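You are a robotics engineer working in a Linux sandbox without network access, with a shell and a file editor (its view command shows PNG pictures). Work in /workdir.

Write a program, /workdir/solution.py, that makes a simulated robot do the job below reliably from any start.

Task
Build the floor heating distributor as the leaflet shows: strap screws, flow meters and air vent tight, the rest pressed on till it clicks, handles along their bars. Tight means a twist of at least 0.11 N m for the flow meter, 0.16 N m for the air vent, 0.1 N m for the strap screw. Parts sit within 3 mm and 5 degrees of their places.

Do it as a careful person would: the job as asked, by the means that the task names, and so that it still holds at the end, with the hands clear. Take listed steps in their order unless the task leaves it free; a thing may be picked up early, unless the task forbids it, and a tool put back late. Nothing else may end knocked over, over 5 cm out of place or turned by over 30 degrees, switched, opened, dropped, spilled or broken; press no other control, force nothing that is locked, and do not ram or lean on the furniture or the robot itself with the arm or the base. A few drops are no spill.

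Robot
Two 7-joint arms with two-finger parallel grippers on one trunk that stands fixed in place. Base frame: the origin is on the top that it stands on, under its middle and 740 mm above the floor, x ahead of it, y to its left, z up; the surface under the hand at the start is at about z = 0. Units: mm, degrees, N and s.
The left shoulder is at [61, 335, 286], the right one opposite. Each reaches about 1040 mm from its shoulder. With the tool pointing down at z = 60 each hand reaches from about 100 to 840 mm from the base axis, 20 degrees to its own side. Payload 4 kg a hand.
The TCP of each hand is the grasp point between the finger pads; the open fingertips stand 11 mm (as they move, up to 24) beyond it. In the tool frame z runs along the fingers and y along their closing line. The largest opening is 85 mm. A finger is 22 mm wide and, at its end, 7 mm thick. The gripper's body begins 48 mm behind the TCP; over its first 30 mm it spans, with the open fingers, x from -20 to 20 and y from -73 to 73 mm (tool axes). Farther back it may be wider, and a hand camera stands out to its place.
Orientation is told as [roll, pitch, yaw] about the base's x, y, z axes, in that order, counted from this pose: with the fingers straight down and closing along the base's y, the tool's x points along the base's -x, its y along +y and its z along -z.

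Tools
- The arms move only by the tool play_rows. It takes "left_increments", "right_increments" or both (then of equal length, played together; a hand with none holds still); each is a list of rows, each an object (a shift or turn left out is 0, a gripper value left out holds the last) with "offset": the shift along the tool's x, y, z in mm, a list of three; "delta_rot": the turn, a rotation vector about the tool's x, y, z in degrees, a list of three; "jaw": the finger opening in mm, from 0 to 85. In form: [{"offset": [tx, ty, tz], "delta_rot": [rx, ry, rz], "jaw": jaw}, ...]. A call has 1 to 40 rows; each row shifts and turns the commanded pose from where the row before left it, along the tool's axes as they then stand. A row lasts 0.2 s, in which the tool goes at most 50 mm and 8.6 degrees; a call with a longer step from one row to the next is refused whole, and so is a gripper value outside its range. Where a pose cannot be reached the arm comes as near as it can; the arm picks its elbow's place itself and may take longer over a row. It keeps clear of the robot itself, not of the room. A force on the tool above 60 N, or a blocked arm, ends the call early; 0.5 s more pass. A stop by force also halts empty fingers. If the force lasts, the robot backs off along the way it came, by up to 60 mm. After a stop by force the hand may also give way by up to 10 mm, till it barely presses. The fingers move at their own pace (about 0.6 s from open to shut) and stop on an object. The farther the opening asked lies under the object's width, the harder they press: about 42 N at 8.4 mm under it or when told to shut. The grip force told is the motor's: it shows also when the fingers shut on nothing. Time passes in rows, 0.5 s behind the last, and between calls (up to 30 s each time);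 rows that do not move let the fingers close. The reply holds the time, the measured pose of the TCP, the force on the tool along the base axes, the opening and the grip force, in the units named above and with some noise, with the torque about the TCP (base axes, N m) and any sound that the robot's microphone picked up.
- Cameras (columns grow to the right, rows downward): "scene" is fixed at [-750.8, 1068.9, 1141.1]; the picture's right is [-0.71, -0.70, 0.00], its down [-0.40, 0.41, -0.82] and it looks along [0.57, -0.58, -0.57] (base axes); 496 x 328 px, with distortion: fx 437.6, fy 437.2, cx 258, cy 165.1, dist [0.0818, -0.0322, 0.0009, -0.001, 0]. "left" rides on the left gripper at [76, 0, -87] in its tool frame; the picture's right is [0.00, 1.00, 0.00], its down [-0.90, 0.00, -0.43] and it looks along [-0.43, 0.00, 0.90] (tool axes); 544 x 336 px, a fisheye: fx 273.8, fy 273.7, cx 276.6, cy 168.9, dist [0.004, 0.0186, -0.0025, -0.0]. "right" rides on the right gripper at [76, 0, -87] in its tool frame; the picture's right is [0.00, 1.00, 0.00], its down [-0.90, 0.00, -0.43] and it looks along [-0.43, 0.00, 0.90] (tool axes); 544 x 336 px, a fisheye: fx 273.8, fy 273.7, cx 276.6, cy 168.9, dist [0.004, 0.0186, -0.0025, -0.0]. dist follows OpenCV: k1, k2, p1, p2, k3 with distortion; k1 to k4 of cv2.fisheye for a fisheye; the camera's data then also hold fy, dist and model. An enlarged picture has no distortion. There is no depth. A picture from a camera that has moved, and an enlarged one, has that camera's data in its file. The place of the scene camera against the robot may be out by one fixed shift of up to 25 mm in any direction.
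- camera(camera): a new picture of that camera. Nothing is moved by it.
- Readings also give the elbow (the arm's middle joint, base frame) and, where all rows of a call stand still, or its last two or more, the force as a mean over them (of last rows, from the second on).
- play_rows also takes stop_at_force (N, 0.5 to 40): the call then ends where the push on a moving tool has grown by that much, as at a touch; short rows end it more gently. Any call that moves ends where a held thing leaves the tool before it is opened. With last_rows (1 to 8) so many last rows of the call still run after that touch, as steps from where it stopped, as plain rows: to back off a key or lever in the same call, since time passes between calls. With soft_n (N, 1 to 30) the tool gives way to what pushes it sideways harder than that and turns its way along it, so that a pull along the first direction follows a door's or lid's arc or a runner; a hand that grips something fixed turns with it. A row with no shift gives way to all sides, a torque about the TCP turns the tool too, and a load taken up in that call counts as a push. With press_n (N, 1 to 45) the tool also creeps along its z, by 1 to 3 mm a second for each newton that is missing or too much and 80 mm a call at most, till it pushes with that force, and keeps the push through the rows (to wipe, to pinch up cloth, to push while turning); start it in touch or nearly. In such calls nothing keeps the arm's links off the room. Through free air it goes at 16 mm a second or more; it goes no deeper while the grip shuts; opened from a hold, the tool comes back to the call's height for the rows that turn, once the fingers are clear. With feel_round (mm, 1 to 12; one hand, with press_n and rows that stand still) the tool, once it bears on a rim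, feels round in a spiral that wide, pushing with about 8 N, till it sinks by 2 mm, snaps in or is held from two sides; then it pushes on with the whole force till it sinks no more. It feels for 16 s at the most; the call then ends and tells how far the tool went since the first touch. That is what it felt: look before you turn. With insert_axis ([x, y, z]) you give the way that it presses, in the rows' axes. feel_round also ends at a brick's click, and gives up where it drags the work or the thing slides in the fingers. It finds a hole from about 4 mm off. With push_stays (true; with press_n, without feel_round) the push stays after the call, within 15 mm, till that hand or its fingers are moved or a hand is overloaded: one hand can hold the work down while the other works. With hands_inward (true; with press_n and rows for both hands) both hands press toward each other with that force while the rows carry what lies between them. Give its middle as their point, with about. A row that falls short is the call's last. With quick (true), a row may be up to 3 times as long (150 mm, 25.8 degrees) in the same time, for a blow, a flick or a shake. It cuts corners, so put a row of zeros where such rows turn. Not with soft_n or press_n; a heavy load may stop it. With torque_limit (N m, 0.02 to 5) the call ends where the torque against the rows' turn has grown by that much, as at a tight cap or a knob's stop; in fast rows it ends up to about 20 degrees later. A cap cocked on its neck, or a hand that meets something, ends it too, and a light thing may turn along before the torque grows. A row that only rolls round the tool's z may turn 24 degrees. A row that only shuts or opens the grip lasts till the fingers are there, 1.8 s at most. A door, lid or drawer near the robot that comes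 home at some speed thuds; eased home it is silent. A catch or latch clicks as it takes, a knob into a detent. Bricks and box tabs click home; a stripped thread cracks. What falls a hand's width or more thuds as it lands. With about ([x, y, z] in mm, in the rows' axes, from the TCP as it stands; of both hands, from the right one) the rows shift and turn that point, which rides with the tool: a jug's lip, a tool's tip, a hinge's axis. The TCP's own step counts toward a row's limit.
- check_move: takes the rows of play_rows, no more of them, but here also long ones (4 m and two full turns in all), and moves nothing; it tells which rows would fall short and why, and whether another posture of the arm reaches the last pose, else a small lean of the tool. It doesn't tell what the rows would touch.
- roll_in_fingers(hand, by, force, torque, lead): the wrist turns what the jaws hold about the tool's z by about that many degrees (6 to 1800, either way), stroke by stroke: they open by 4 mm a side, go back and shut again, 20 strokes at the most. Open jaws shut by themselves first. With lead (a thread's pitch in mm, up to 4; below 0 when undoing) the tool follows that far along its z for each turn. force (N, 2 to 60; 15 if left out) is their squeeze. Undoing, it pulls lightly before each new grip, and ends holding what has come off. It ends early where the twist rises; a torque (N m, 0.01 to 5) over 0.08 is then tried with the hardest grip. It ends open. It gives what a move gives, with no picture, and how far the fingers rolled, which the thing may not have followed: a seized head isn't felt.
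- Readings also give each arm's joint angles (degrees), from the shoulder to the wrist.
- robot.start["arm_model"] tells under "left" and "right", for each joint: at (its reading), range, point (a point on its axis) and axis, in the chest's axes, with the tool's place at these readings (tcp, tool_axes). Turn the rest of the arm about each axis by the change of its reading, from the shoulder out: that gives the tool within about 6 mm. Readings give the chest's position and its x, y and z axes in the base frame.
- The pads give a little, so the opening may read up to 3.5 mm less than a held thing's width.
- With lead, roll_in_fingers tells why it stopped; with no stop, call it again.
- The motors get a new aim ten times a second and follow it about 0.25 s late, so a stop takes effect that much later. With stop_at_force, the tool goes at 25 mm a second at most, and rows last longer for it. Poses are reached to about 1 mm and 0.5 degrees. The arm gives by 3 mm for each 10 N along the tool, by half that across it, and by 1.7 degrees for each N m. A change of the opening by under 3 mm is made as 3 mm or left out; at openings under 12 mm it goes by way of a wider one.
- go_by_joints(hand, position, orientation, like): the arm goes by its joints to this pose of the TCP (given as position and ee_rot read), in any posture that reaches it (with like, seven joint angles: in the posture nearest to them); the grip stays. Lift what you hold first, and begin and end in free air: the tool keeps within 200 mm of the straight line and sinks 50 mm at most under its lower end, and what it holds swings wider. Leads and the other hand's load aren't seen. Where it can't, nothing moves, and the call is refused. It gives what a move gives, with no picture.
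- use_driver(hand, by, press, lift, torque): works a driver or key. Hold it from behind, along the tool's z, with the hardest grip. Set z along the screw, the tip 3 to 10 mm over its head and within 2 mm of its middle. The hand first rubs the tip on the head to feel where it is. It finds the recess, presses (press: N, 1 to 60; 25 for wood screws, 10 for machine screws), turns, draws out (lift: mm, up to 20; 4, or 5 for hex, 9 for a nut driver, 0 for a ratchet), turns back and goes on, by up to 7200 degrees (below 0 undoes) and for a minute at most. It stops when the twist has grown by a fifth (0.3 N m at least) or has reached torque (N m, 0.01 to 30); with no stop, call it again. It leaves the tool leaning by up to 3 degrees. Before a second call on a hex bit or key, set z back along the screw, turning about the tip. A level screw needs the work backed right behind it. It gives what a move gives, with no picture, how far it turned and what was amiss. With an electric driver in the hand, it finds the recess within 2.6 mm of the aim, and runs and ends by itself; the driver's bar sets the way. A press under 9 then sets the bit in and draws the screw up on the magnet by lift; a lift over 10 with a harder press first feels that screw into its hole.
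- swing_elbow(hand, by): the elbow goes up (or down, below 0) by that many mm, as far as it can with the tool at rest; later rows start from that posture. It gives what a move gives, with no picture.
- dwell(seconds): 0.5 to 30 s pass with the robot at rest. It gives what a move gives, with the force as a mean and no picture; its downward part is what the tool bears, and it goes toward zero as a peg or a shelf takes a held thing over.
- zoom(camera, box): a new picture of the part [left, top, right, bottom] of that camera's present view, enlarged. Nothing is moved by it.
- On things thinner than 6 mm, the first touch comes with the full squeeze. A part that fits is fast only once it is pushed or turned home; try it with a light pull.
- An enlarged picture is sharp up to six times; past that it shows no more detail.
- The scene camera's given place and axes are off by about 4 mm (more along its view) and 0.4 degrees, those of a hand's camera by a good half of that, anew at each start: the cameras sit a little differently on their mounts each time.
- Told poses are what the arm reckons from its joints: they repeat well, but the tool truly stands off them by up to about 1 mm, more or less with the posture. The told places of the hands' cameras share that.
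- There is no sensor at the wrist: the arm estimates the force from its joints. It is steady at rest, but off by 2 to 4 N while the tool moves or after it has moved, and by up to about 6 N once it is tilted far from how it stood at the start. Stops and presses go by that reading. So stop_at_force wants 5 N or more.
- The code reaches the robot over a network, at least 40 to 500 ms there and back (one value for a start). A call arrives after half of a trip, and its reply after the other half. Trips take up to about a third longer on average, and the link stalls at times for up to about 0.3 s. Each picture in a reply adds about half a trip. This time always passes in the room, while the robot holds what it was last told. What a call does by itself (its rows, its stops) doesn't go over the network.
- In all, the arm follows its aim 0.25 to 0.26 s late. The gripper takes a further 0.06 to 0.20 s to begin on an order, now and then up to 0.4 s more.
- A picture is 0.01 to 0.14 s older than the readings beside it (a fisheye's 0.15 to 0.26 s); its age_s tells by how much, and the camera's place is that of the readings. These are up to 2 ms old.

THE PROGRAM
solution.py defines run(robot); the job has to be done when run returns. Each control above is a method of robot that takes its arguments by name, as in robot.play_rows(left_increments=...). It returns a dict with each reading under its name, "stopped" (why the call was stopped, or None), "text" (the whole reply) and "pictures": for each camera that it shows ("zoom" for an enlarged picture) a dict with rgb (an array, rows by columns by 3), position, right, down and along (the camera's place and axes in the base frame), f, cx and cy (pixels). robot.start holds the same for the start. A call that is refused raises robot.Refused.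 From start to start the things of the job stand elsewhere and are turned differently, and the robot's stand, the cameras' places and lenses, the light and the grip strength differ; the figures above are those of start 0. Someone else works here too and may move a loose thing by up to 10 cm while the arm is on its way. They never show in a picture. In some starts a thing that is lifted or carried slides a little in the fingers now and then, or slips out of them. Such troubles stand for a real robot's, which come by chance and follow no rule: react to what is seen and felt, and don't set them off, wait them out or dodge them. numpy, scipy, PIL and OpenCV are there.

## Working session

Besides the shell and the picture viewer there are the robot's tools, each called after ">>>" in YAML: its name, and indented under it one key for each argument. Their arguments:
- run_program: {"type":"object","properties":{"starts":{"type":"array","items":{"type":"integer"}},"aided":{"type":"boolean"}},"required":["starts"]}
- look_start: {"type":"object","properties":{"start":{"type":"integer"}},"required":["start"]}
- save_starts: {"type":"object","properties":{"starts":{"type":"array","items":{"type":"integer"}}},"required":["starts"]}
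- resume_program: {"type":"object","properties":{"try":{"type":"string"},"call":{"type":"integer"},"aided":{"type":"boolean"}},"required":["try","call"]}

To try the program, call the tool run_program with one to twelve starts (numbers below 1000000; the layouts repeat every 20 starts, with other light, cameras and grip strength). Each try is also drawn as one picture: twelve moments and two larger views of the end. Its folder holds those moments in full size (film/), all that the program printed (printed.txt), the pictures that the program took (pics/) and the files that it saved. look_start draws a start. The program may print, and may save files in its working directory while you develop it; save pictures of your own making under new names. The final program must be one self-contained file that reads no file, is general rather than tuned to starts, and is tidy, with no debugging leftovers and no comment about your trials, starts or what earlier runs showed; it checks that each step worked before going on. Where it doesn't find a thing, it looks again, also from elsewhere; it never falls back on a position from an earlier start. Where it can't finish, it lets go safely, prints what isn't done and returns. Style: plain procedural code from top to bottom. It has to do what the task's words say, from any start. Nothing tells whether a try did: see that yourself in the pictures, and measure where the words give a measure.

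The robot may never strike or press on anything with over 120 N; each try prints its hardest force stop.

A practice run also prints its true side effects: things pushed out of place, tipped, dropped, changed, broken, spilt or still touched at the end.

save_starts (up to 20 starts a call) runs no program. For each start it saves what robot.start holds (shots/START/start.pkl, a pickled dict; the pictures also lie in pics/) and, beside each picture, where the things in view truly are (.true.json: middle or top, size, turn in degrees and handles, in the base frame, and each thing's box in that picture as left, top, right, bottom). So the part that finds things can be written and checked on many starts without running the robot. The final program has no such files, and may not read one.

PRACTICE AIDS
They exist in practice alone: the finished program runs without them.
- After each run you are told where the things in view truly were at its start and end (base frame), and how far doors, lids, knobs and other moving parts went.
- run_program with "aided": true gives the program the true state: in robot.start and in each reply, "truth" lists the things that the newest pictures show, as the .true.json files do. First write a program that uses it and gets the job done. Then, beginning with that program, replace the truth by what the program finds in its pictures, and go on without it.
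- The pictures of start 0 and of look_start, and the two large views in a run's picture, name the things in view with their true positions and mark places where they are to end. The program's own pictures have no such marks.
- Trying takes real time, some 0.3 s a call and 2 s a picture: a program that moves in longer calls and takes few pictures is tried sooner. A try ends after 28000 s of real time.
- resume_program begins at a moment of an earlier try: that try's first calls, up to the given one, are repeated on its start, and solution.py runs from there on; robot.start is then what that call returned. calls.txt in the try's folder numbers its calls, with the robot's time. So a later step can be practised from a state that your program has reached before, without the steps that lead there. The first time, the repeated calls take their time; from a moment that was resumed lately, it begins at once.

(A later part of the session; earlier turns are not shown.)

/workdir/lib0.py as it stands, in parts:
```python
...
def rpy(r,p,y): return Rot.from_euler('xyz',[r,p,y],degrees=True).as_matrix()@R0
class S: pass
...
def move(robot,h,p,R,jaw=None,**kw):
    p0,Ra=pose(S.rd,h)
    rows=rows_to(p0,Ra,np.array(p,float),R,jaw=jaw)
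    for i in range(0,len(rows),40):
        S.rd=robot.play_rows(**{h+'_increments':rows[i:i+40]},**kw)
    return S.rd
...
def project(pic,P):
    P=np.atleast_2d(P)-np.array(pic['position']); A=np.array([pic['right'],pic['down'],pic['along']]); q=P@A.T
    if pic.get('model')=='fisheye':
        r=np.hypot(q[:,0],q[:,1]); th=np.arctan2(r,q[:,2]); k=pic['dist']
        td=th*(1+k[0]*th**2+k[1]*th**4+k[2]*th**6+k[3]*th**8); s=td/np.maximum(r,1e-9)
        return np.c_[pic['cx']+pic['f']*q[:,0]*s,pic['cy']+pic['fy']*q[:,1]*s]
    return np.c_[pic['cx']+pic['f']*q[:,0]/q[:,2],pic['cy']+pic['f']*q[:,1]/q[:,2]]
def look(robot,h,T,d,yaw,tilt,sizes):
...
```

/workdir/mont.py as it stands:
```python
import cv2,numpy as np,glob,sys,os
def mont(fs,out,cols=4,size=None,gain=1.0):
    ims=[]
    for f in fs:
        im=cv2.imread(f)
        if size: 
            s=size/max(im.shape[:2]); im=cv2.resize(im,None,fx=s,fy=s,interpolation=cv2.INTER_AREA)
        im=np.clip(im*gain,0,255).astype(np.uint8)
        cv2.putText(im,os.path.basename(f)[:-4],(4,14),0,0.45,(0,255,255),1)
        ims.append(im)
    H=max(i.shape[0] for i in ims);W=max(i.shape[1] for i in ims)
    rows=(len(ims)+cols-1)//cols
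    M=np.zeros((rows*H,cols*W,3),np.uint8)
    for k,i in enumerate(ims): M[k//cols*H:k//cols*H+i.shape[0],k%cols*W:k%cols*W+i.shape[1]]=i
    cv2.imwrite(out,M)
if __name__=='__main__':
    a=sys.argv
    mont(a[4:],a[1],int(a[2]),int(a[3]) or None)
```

View /workdir/tmp/a.png

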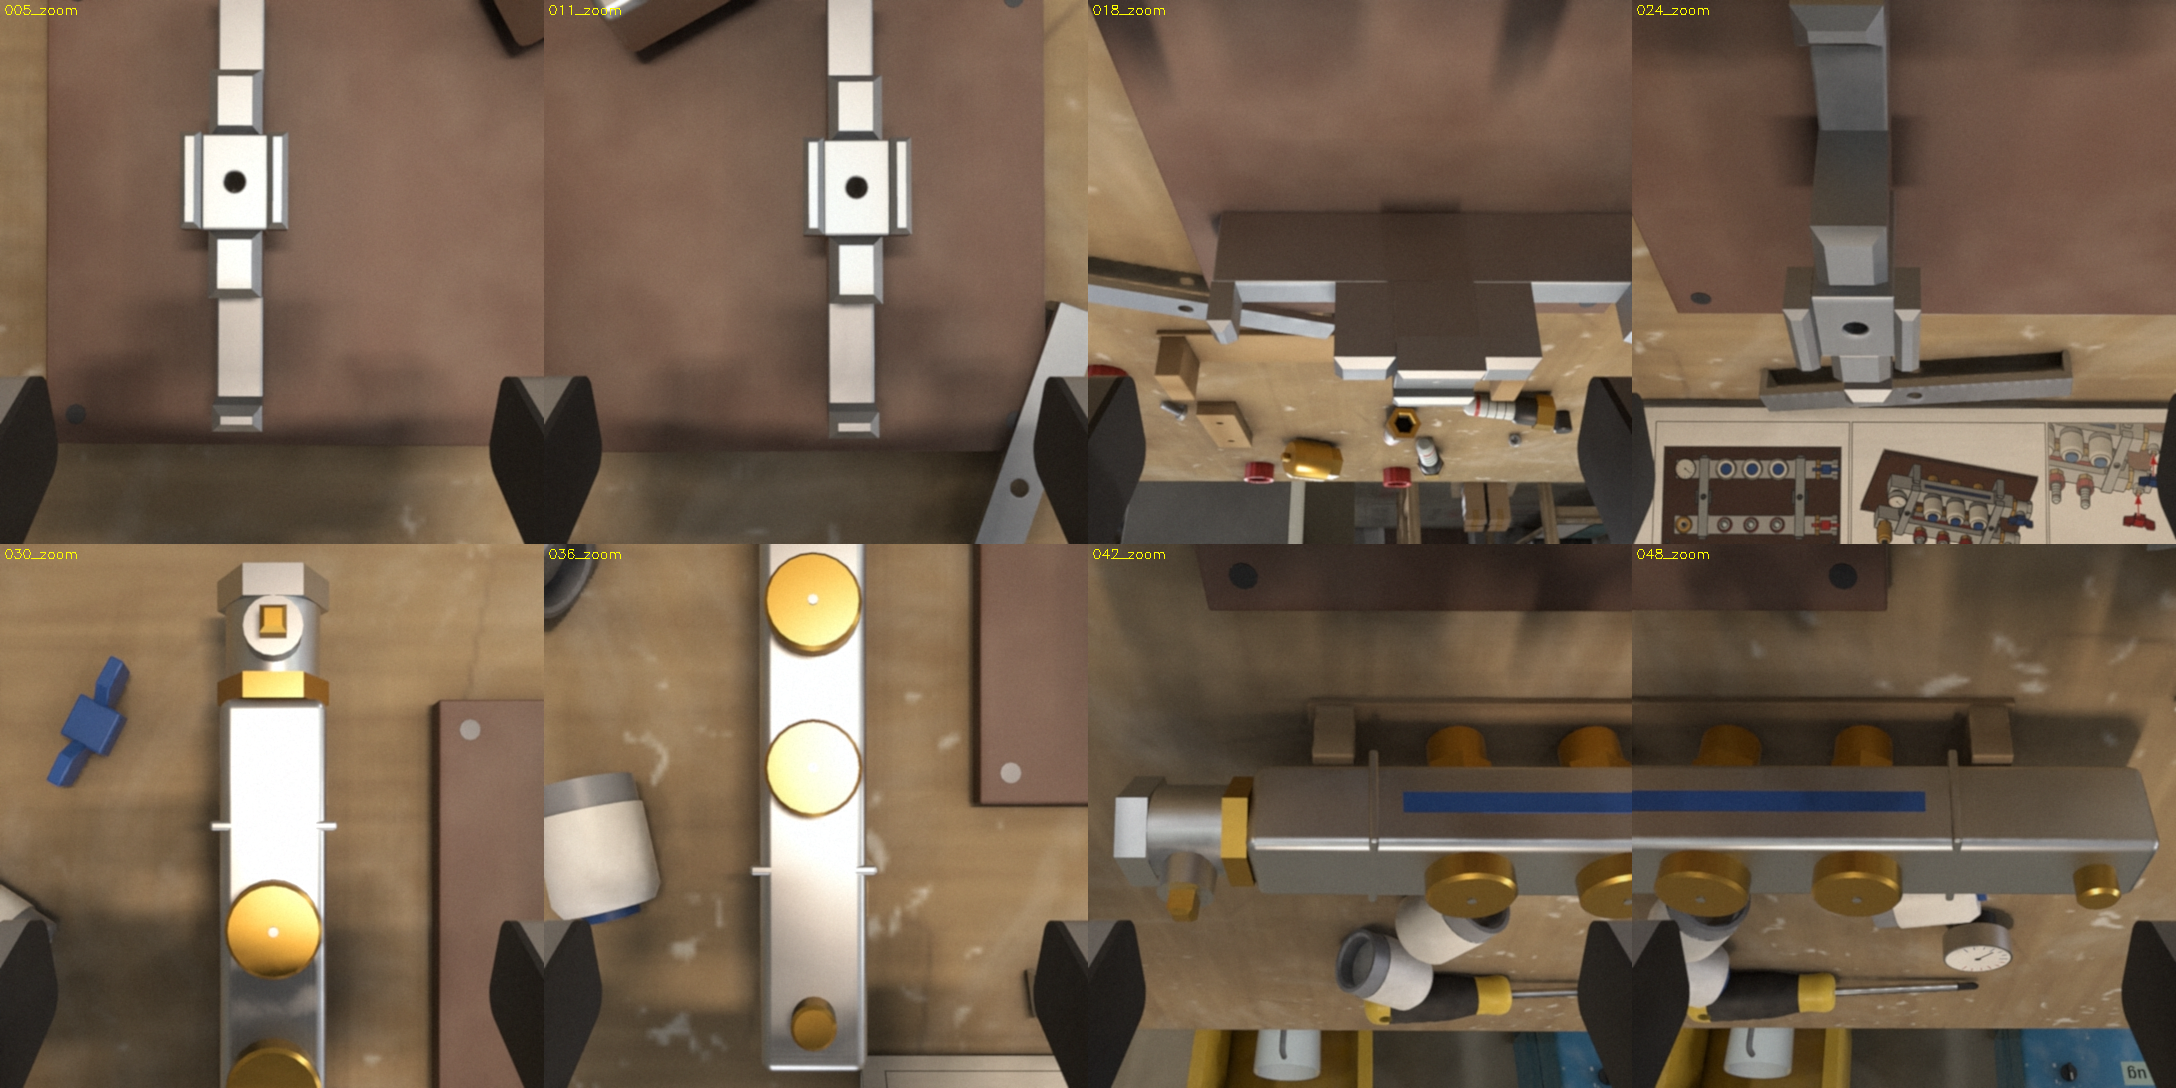

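View /workdir/tmp/b.png

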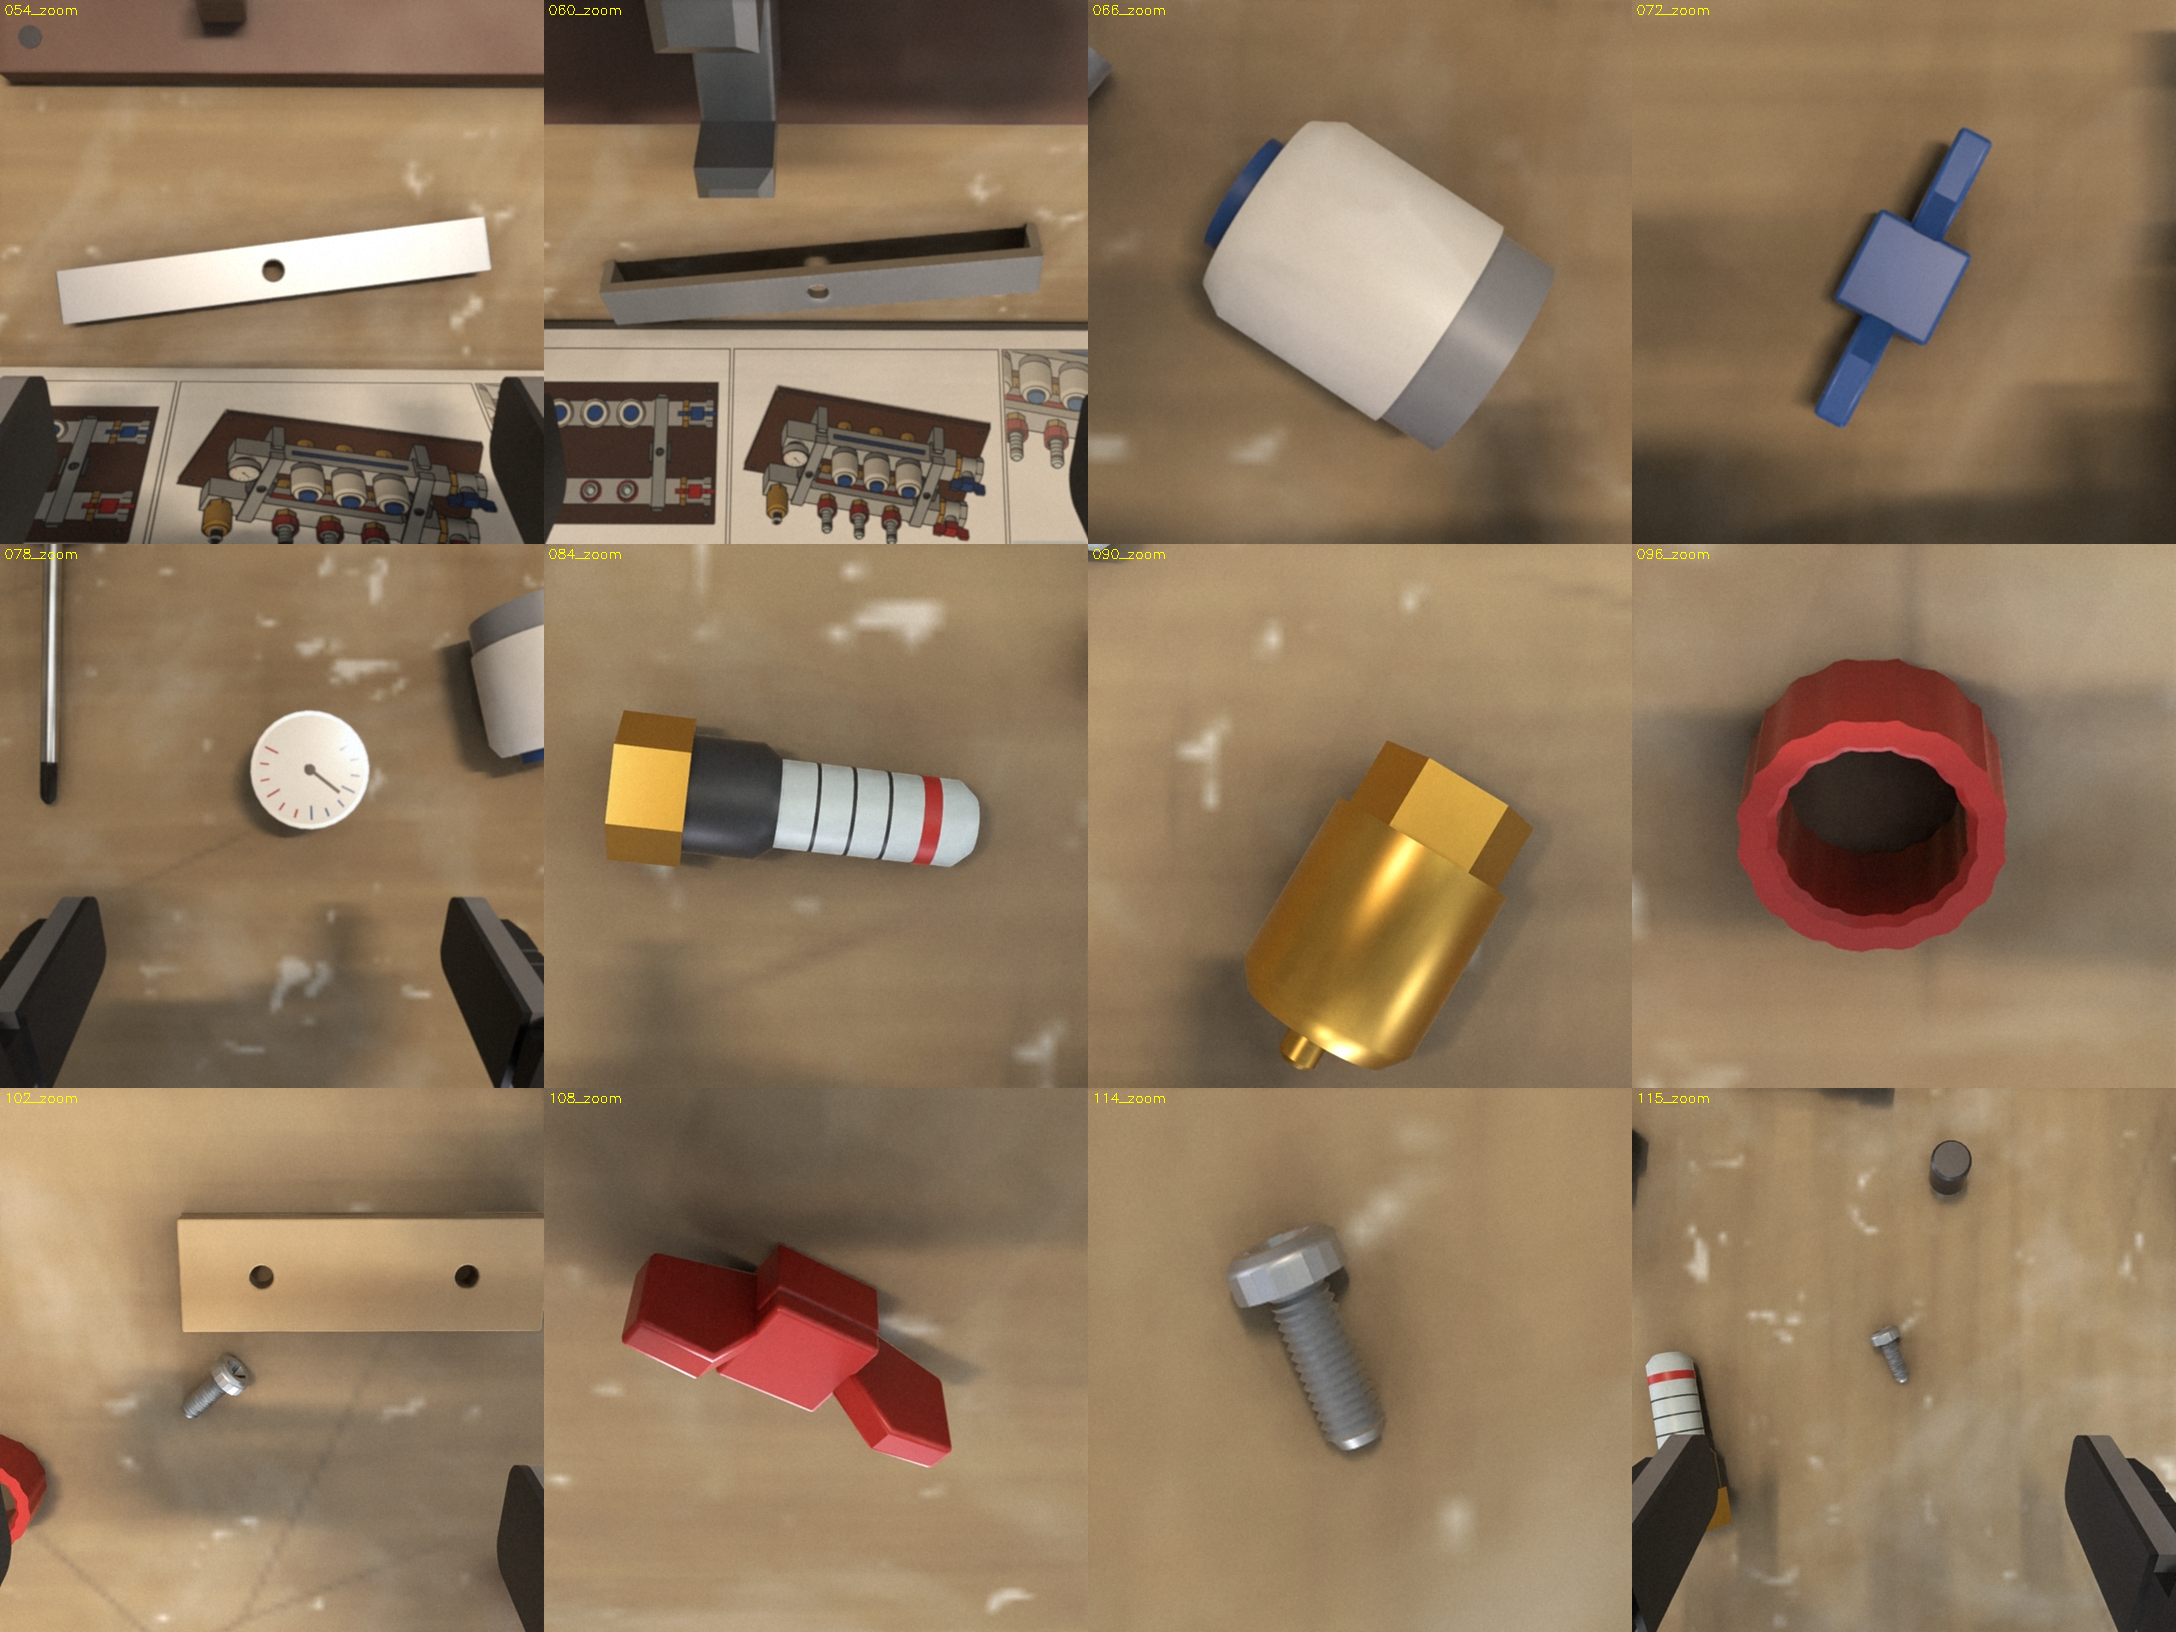

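```bash
cd /workdir; cat lib0.py > solution.py; cat >> solution.py <<'EOF'
import time
def sh(t,r,h='right'): print(t,r['time'],r[h+'_position'],r[h+'_ee_rot'],r[h+'_ft_force'],r[h+'_grip_width'],r[h+'_gripper_force'],r['stopped'])
def run(robot):
    S.rd=robot.start
    sh('start',S.rd)
    for i in range(3):
        r=robot.play_rows(right_increments=[{'offset':[0,-40,0]}]*2); sh('y-80',r)
        r=robot.dwell(seconds=1); sh('dwell',r)
    for i in range(4):
        r=robot.play_rows(right_increments=[{'offset':[0.3,0,0]}]); sh('x-.3',r)
    for i in range(3):
        r=robot.play_rows(right_increments=[{}]); sh('zero',r)
    r=robot.play_rows(right_increments=[{'delta_rot':[0,0,20]}]*6); sh('roll',r); print(r['text'])
    r=robot.dwell(seconds=1); sh('dwell',r)
    r=robot.play_rows(right_increments=[{'jaw':0}]); sh('shut',r); print(r['text'])
    r=robot.play_rows(right_increments=[{'jaw':30}]); sh('30',r)
    r=robot.check_move(right_increments=[{'offset':[0,0,200]},{'offset':[900,0,0]}]); print(r)
    r=robot.check_move(right_increments=[{'offset':[0,0,20]}]); print(r)
    r=robot.play_rows(right_increments=[{'delta_rot':[0,0,-20]}]*6); S.rd=r
    r=move(robot,'right',[150,-100,60],rpy(0,0,0),jaw=0); sh('m',r)
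    r=robot.play_rows(right_increments=[{'offset':[0,0,4]}]*12,stop_at_force=6); sh('touch',r); print(r['text'])
    r=robot.dwell(seconds=1); sh('dwell',r)
    r=robot.play_rows(right_increments=[{'offset':[0,0,-10]}]); sh('up10',r)
    r=robot.play_rows(right_increments=[{'offset':[0,0,1]}]*12,stop_at_force=6); sh('touch',r)
    r=robot.dwell(seconds=1); sh('dwell',r)
    r=robot.play_rows(right_increments=[{}]*8,press_n=20); sh('press',r); print(r['text'])
    r=robot.dwell(seconds=1); sh('dwell',r)
    r=robot.play_rows(right_increments=[{'offset':[0,0,-20]}]); sh('up20',r)
    for j in (10,20,30,40,50,60,70,85):
        r=robot.play_rows(right_increments=[{'jaw':j}]); sh('jaw',r)
        r=robot.play_rows(right_increments=[{'offset':[0,0,2]}]*22,stop_at_force=6)
        r=robot.dwell(seconds=0.5); sh('touch %d'%j,r)
        r=robot.play_rows(right_increments=[{'offset':[0,0,-20]}])
    t=time.time()
    print('cpu test'); a=np.random.rand(1000,1000); a@a; print(time.time()-t)
EOF
```

```text
(no output)
```

>>> run_program:
  starts: [0]

```text
start 0: the program ran to its end; ended at 96 s after 61 calls; force stops 0; side effects: none; picture: runs/006_start0/film.png
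truly, at the start (base frame, mm): flow bar middle [175.0, 99.0, 36.0], turned -61.0 degrees; return bar middle [346.0, -275.0, 42.0], turned 0.0 degrees; bracket strap middle [428.0, 118.0, 8.0], turned -110.0 degrees; bracket strap middle [482.0, -115.0, 8.0], turned 8.0 degrees; flow meter middle [241.0, 284.0, 10.0], turned -1.0 degrees; flow meter middle [315.0, 339.0, 10.0], turned 84.0 degrees; flow meter middle [283.0, 422.0, 10.0], turned -78.0 degrees; lock ring middle [444.0, 500.0, 8.0], turned -90.0 degrees; lock ring middle [306.0, 520.0, 8.0], turned -89.0 degrees; lock ring middle [512.0, 243.0, 8.0], turned -26.0 degrees; valve actuator middle [433.0, -357.0, 20.0], turned 13.0 degrees; valve actuator middle [314.0, -391.0, 20.0], turned -123.0 degrees; valve actuator middle [285.0, -467.0, 20.0], turned -40.0 degrees; red valve handle middle [553.0, 415.0, 11.0], turned 56.0 degrees; blue valve handle middle [235.0, -347.0, 11.0], turned 152.0 degrees; strap screw middle [210.0, 392.0, 4.0], turned 113.0 degrees
truly, at the end (base frame, mm): flow bar middle [175.0, 99.0, 36.0], turned -61.0 degrees; return bar middle [346.0, -275.0, 42.0], turned 0.0 degrees; bracket strap middle [428.0, 118.0, 8.0], turned -110.0 degrees; bracket strap middle [482.0, -115.0, 8.0], turned 8.0 degrees; flow meter middle [241.0, 284.0, 10.0], turned -1.0 degrees; flow meter middle [315.0, 339.0, 10.0], turned 84.0 degrees; flow meter middle [283.0, 422.0, 10.0], turned -78.0 degrees; lock ring middle [444.0, 500.0, 8.0], turned -90.0 degrees; lock ring middle [306.0, 520.0, 8.0], turned -89.0 degrees; lock ring middle [512.0, 243.0, 8.0], turned -26.0 degrees; valve actuator middle [433.0, -357.0, 20.0], turned 13.0 degrees; valve actuator middle [314.0, -391.0,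 20.0], turned -123.0 degrees; valve actuator middle [285.0, -467.0, 20.0], turned -40.0 degrees; red valve handle middle [553.0, 415.0, 11.0], turned 56.0 degrees; blue valve handle middle [235.0, -347.0, 11.0], turned 152.0 degrees; strap screw middle [210.0, 392.0, 4.0], turned 113.0 degrees
ool got
dwell 40.1 [151.0, -100.6, 24.1] [0.0, 0.1, 0.1] [1.0, 0.5, 0.6] 0.0 34.1 None
press 42.4 [150.9, -100.7, 24.0] [0.1, 0.0, 0.1] [0.4, -1.2, 18.7] 0.0 33.6 None
time: 42.4
left_position: [402.2, 468.2, 319.4]
left_ee_rot: [-0.1, 0.0, 0.0]
left_ft_force: [0.4, 0.2, 0.0]
left_mean force: [0.39, 0.08, 0.02]
left_wrist_torque: [-0.05, 0.03, -0.01]
left_grip_width: 85.2
left_gripper_force: 0.0
left_joint angles: [10.3, 9.3, 38.7, 95.8, -6.1, 77.0, -150.5]
left_elbow: [131.9, 323.9, 700.0]
right_position: [150.9, -100.7, 24.0]
right_ee_rot: [0.1, 0.0, 0.1]
right_ft_force: [0.4, -1.2, 18.7]
right_mean force: [0.32, -1.36, 19.26]
right_wrist_torque: [-0.22, 0.03, 0.1]
right_grip_width: 0.0
right_gripper_force: 33.6
right_joint angles: [65.8, 31.1, -3.0, 143.5, 15.9, 5.6, 96.0]
right_elbow: [154.1, -133.9, 646.1]
right joints allow a turn about the tool's z of: [360.0, -140.0]
chest position: [-0.1, -0.0, 285.9]
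chest axes: [[1.0, 0.0, 0.0001], [0.0, 1.0, -0.0001], [-0.0001, 0.0001, 1.0]]
dwell 44.1 [150.9, -100.7, 24.0] [0.1, 0.0, 0.1] [0.4, -1.2, 18.7] 0.0 33.3 None
up20 45.0 [151.7, -100.0, 38.3] [0.0, 0.0, 0.1] [-0.8, -0.5, -1.1] 0.0 33.4 None
jaw 46.0 [151.1, -100.5, 38.0] [0.0, 0.0, -0.4] [-0.6, -0.5, -0.8] 10.1 0.0 None
touch 10 49.7 [151.0, -100.3, 24.3] [0.0, 0.0, -0.4] [0.0, 0.7, 0.2] 10.1 0.2 None
jaw 51.7 [150.9, -100.1, 44.3] [0.0, 0.0, -0.4] [-0.8, -0.6, 0.1] 19.9 0.0 None
touch 20 56.0 [150.9, -100.2, 24.3] [0.0, 0.0, -0.4] [1.1, -0.8, 0.0] 19.9 0.0 None
jaw 58.0 [150.9, -100.1, 44.6] [0.1, 0.0, -0.4] [1.1, -0.1, 0.5] 30.0 0.1 None
touch 30 62.4 [150.9, -100.2, 23.6] [0.1, 0.0, -0.4] [1.3, 0.4, 1.6] 30.0 0.1 None
jaw 64.3 [151.2, -100.4, 43.8] [0.1, 0.0, -0.4] [-1.7, 0.3, -1.0] 40.1 0.1 None
touch 40 68.8 [151.2, -99.7, 22.7] [0.1, 0.0, -0.4] [0.5, -0.7, 1.9] 40.1 0.1 None
jaw 70.8 [150.8, -100.5, 42.5] [0.1, 0.0, 0.0] [-0.1, 0.3, 0.2] 49.9 0.1 None
touch 50 75.1 [150.9, -100.4, 21.0] [0.1, 0.0, 0.0] [0.2, -0.1, 1.0] 49.9 0.0 None
jaw 77.1 [151.0, -100.5, 41.2] [0.1, -0.1, 0.0] [0.5, 0.1, -0.4] 60.0 0.2 None
touch 60 81.6 [151.3, -100.3, 19.1] [0.1, 0.0, 0.0] [1.5, -1.0, 1.7] 60.0 0.2 None
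jaw 83.6 [151.3, -100.0, 39.2] [0.2, -0.1, 0.0] [-0.2, -0.1, 0.0] 70.1 0.0 None
touch 70 88.2 [151.1, -100.0, 16.5] [0.1, -0.1, 0.0] [0.4, -0.1, 2.9] 70.1 0.4 None
jaw 90.2 [150.9, -100.2, 36.5] [-0.1, -0.5, 0.0] [0.4, 0.1, -1.5] 84.7 0.0 None
touch 85 95.1 [150.7, -100.1, 11.3] [-0.1, -0.4, 0.0] [-0.1, -1.0, 0.6] 84.7 0.0 None
cpu test
0.050943851470947266
```

```bash
cd /workdir; grep -v -e '^left_' -e '^chest' runs/006_start0/printed.txt | head -70 | cut -c1-600
```

```text
start 0.0 [374.6, -34.3, 318.9] [0.0, 0.0, 0.0] [0.0, 0.0, 0.0] 85.2 0.1 None
y-80 1.8 [375.1, -113.5, 318.6] [0.0, 0.0, 0.0] [0.6, 0.2, -1.6] 85.2 0.2 None
dwell 3.5 [375.0, -113.6, 318.6] [0.0, 0.0, 0.0] [0.7, 0.2, -1.5] 85.2 0.1 None
y-80 4.6 [375.0, -194.2, 318.6] [0.2, 0.0, 0.0] [0.9, -0.9, -0.3] 85.2 0.0 None
dwell 6.3 [375.1, -193.4, 318.4] [0.0, 0.0, 0.0] [1.1, -0.9, -0.8] 85.2 0.2 None
y-80 7.4 [375.1, -274.1, 319.2] [0.3, 0.0, -0.1] [1.1, 0.2, 0.0] 85.2 0.2 None
dwell 9.1 [375.3, -273.9, 318.4] [0.0, 0.0, 0.0] [1.5, 0.5, 0.1] 85.2 0.0 None
x-.3 10.7 [374.1, -274.3, 319.2] [0.0, 0.0, 0.0] [1.3, 0.6, 0.5] 85.2 0.0 None
x-.3 11.6 [374.2, -274.2, 319.1] [0.0, 0.0, 0.0] [1.2, 0.6, 0.5] 85.2 0.0 None
x-.3 12.5 [373.6, -273.5, 319.1] [0.0, 0.0, 0.0] [1.3, 0.4, 0.6] 85.2 0.0 None
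x-.3 13.4 [373.0, -274.5, 319.0] [0.0, 0.0, 0.0] [1.1, -0.2, 0.3] 85.2 0.0 None
zero 14.3 [373.0, -274.4, 319.0] [0.0, 0.0, 0.0] [1.2, -0.2, 0.3] 85.2 0.0 None
zero 15.2 [373.0, -274.4, 319.0] [0.0, 0.0, 0.0] [1.1, -0.1, 0.3] 85.2 0.1 None
zero 16.1 [373.0, -274.4, 319.0] [0.0, 0.0, 0.0] [1.1, -0.2, 0.4] 85.2 0.0 None
roll 18.9 [373.5, -274.3, 318.6] [-0.1, 0.0, -120.2] [1.8, 0.0, -0.3] 85.2 0.0 None
time: 18.9
right_position: [373.5, -274.3, 318.6]
right_ee_rot: [-0.1, 0.0, -120.2]
right_ft_force: [1.8, 0.0, -0.3]
right_wrist_torque: [-0.15, 0.29, 0.01]
right_grip_width: 85.2
right_gripper_force: 0.0
right_joint angles: [15.3, 1.8, 5.7, 102.6, -0.2, 75.7, 50.2]
right_elbow: [75.1, -331.9, 706.0]
right joints allow a turn about the tool's z of: [220.0, -120.0]
dwell 20.6 [373.5, -274.3, 318.6] [-0.1, 0.0, -120.0] [1.8, -0.1, -0.3] 85.2 0.1 None
shut 22.3 [373.5, -274.3, 318.5] [-0.1, 0.0, -120.0] [1.7, 0.0, -0.3] 0.0 32.7 None
time: 22.3
right_position: [373.5, -274.3, 318.5]
right_ee_rot: [-0.1, 0.0, -120.0]
right_ft_force: [1.7, 0.0, -0.3]
right_mean force: [1.8, -0.02, -0.36]
right_wrist_torque: [-0.15, 0.28, 0.01]
right_grip_width: 0.0
right_gripper_force: 32.7
right_joint angles: [15.3, 1.8, 5.6, 102.6, -0.2, 75.6, 50.5]
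right_elbow: [75.1, -331.9, 706.0]
right joints allow a turn about the tool's z of: [220.0, -120.0]
30 23.6 [373.5, -274.3, 318.5] [-0.1, 0.0, -120.0] [1.8, 0.0, -0.3] 30.0 0.0 None
{'stopped': None, 'text': 'right hand would fall short: row 2 (row 2: joint 4 at its end (1 is at the shoulder); short by 425.0 mm and 0.0 degrees; no clear posture reaches the last pose from here)', 'right hand would fall short': 'row 2 (row 2: joint 4 at its end (1 is at the shoulder); short by 425.0 mm and 0.0 degrees; no clear posture reaches the last pose from here)', 'pictures': {}}
{'stopped': None, 'text': 'every row is in reach', 'every row is in reach': '', 'pictures': {}}
m 29.7 [150.4, -100.0, 59.2] [-0.1, 0.0, 0.1] [1.0, 0.6, -0.7] 0.0 33.7 None
touch 32.5 [151.2, -100.4, 24.1] [0.0, 0.0, 0.1] [-1.1, 2.2, 0.6] 0.0 34.2 stopped in row 11 (right hand): the force on the tool changed by as much as was asked; the commanded pose now lies on the row's line, as far along as the tool got
time: 32.5
right_position: [151.2, -100.4, 24.1]
right_ee_rot: [0.0, 0.0, 0.1]
right_ft_force: [-1.1, 2.2, 0.6]
right_wrist_torque: [-0.33, -0.09, 0.11]
right_grip_width: 0.0
right_gripper_force: 34.2
right_joint angles: [65.7, 31.1, -3.0, 143.3, 15.4, 5.8, 96.5]
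right_elbow: [154.1, -133.9, 646.1]
right joints allow a turn about the tool's z of: [360.0, -140.0]
stopped in row 11 (right hand): the force on the tool changed by as much as was asked; the commanded pose now lies on the row's line, as far along as the tool got
dwell 34.2 [151.3, -100.4, 24.1] [0.0, 0.0, 0.1] [-0.8, 1.8, 0.3] 0.0 33.6 None
up10 35.1 [151.1, -100.1, 33.9] [0.0, 0.0, 0.1] [0.7, 0.8, 0.0] 0.0 32.8 None
touch 38.4 [150.9, -100.6, 24.1] [0.0, 0.1, 0.1] [1.1, 0.5, 0.5] 0.0 33.5 stopped in row 12 (right hand): the force on the tool changed by as much as was asked; the commanded pose now lies on the row's line, as far along as the tool got
dwell 40.1 [151.0, -100.6, 24.1] [0.0, 0.1, 0.1] [1.0, 0.5, 0.6] 0.0 34.1 None
press 42.4 [150.9, -100.7, 24.0] [0.1, 0.0, 0.1] [0.4, -1.2, 18.7] 0.0 33.6 None
time: 42.4
right_position: [150.9, -100.7, 24.0]
right_ee_rot: [0.1, 0.0, 0.1]
right_ft_force: [0.4, -1.2, 18.7]
right_mean force: [0.32, -1.36, 19.26]
right_wrist_torque: [-0.22, 0.03, 0.1]
right_grip_width: 0.0
right_gripper_force: 33.6
right_joint angles: [65.8, 31.1, -3.0, 143.5, 15.9, 5.6, 96.0]
right_elbow: [154.1, -133.9, 646.1]
right joints allow a turn about the tool's z of: [360.0, -140.0]
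```

```bash
cd /workdir
cat lib0.py > solution.py; cat >> solution.py <<'EOF'
def run(robot):
    S.rd=robot.start
    # calibration-like views, tool upright
    for z,yaw in ((150,0),(150,90),(150,170),(260,170),(260,80),(260,0),(260,-90),(150,-90)):
        move(robot,'right',[346,-40,z],rpy(0,0,yaw)); robot.dwell(seconds=0.5)
        pic=robot.camera(camera='right')['pictures']['right']
        for y in (-120,40):
            T=np.array([346,y,50.]); c=project(pic,T)[0]; w=80/np.linalg.norm(T-pic['position'])*273.8
            robot.zoom(camera='right',box=[max(0,c[0]-w),max(0,c[1]-w),min(544,c[0]+w),min(336,c[1]+w)])
    look(robot,'right',[346,-120,40],300,-90,68,[170,70])
    look(robot,'right',[346,-120,50],260,0,65,[70])
    look(robot,'right',[346,-120,50],260,-45,55,[140])
    look(robot,'right',[230,-275,50],260,-90,68,[110])
    look(robot,'right',[346,-275,50],260,-90,68,[130])
    look(robot,'right',[450,-275,50],260,-90,68,[110])
    look(robot,'right',[175,99,50],300,30,55,[150,330])
    look(robot,'right',[175,99,50],300,30,0,[150,330])
    look(robot,'right',[480,-440,15],260,-90,65,[70])
    look(robot,'right',[235,-347,11],260,-120,60,[70])
    look(robot,'left',[150,410,5],200,90,60,[50])
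EOF
```

```text
(no output)
```

>>> run_program:
  starts: [0]

```text
start 0: the program ran to its end; ended at 110 s after 98 calls; force stops 0; side effects: none; picture: runs/007_start0/film.png
truly, at the start (base frame, mm): flow bar middle [175.0, 99.0, 36.0], turned -61.0 degrees; return bar middle [346.0, -275.0, 42.0], turned 0.0 degrees; bracket strap middle [428.0, 118.0, 8.0], turned -110.0 degrees; bracket strap middle [482.0, -115.0, 8.0], turned 8.0 degrees; flow meter middle [241.0, 284.0, 10.0], turned -1.0 degrees; flow meter middle [315.0, 339.0, 10.0], turned 84.0 degrees; flow meter middle [283.0, 422.0, 10.0], turned -78.0 degrees; lock ring middle [444.0, 500.0, 8.0], turned -90.0 degrees; lock ring middle [306.0, 520.0, 8.0], turned -89.0 degrees; lock ring middle [512.0, 243.0, 8.0], turned -26.0 degrees; valve actuator middle [433.0, -357.0, 20.0], turned 13.0 degrees; valve actuator middle [314.0, -391.0, 20.0], turned -123.0 degrees; valve actuator middle [285.0, -467.0, 20.0], turned -40.0 degrees; red valve handle middle [553.0, 415.0, 11.0], turned 56.0 degrees; blue valve handle middle [235.0, -347.0, 11.0], turned 152.0 degrees; strap screw middle [210.0, 392.0, 4.0], turned 113.0 degrees
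truly, at the end (base frame, mm): flow bar middle [175.0, 99.0, 36.0], turned -61.0 degrees; return bar middle [346.0, -275.0, 42.0], turned 0.0 degrees; bracket strap middle [428.0, 118.0, 8.0], turned -110.0 degrees; bracket strap middle [482.0, -115.0, 8.0], turned 8.0 degrees; flow meter middle [241.0, 284.0, 10.0], turned -1.0 degrees; flow meter middle [315.0, 339.0, 10.0], turned 84.0 degrees; flow meter middle [283.0, 422.0, 10.0], turned -78.0 degrees; lock ring middle [444.0, 500.0, 8.0], turned -90.0 degrees; lock ring middle [306.0, 520.0, 8.0], turned -89.0 degrees; lock ring middle [512.0, 243.0, 8.0], turned -26.0 degrees; valve actuator middle [433.0, -357.0, 20.0], turned 13.0 degrees; valve actuator middle [314.0, -391.0, 20.0], turned -123.0 degrees; valve actuator middle [285.0, -467.0, 20.0], turned -40.0 degrees; red valve handle middle [553.0, 415.0, 11.0], turned 56.0 degrees; blue valve handle middle [235.0, -347.0, 11.0], turned 152.0 degrees; strap screw middle [210.0, 392.0, 4.0], turned 113.0 degrees
right [346, -120, 40] [346.  43. 140.] [345.5, 44.2, 139.2] None
right [346, -120, 50] [ 224. -120.  141.] [223.8, -118.5, 140.8] None
right [346, -120, 50] [272. -46. 161.] [271.4, -46.4, 161.2] None
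right [230, -275, 50] [ 230. -149.  135.] [229.5, -148.4, 133.9] None
right [346, -275, 50] [ 346. -149.  135.] [345.7, -148.0, 134.9] None
right [450, -275, 50] [ 450. -149.  135.] [450.4, -149.2, 135.3] None
right [175, 99, 50] [ 57.  31. 184.] [119.2, 3.3, 200.4] None
right [175, 99, 50] [202. 115. 239.] [201.3, 114.8, 238.5] None
right [480, -440, 15] [ 480. -318.  106.] [480.1, -317.8, 106.4] None
right [235, -347, 11] [ 292. -249.  112.] [292.1, -248.8, 112.5] None
left [150, 410, 5] [150. 349.  76.] [202.5, 373.6, 224.9] None
```

```bash
cd /workdir; fs=($(ls runs/007_start0/pics/*zoom.png)); echo ${#fs[@]}; python3 mont.py tmp/a.png 4 0 ${fs[@]:16:12}; python3 mont.py tmp/b.png 8 250 ${fs[@]:0:16}
```

```text
30
```

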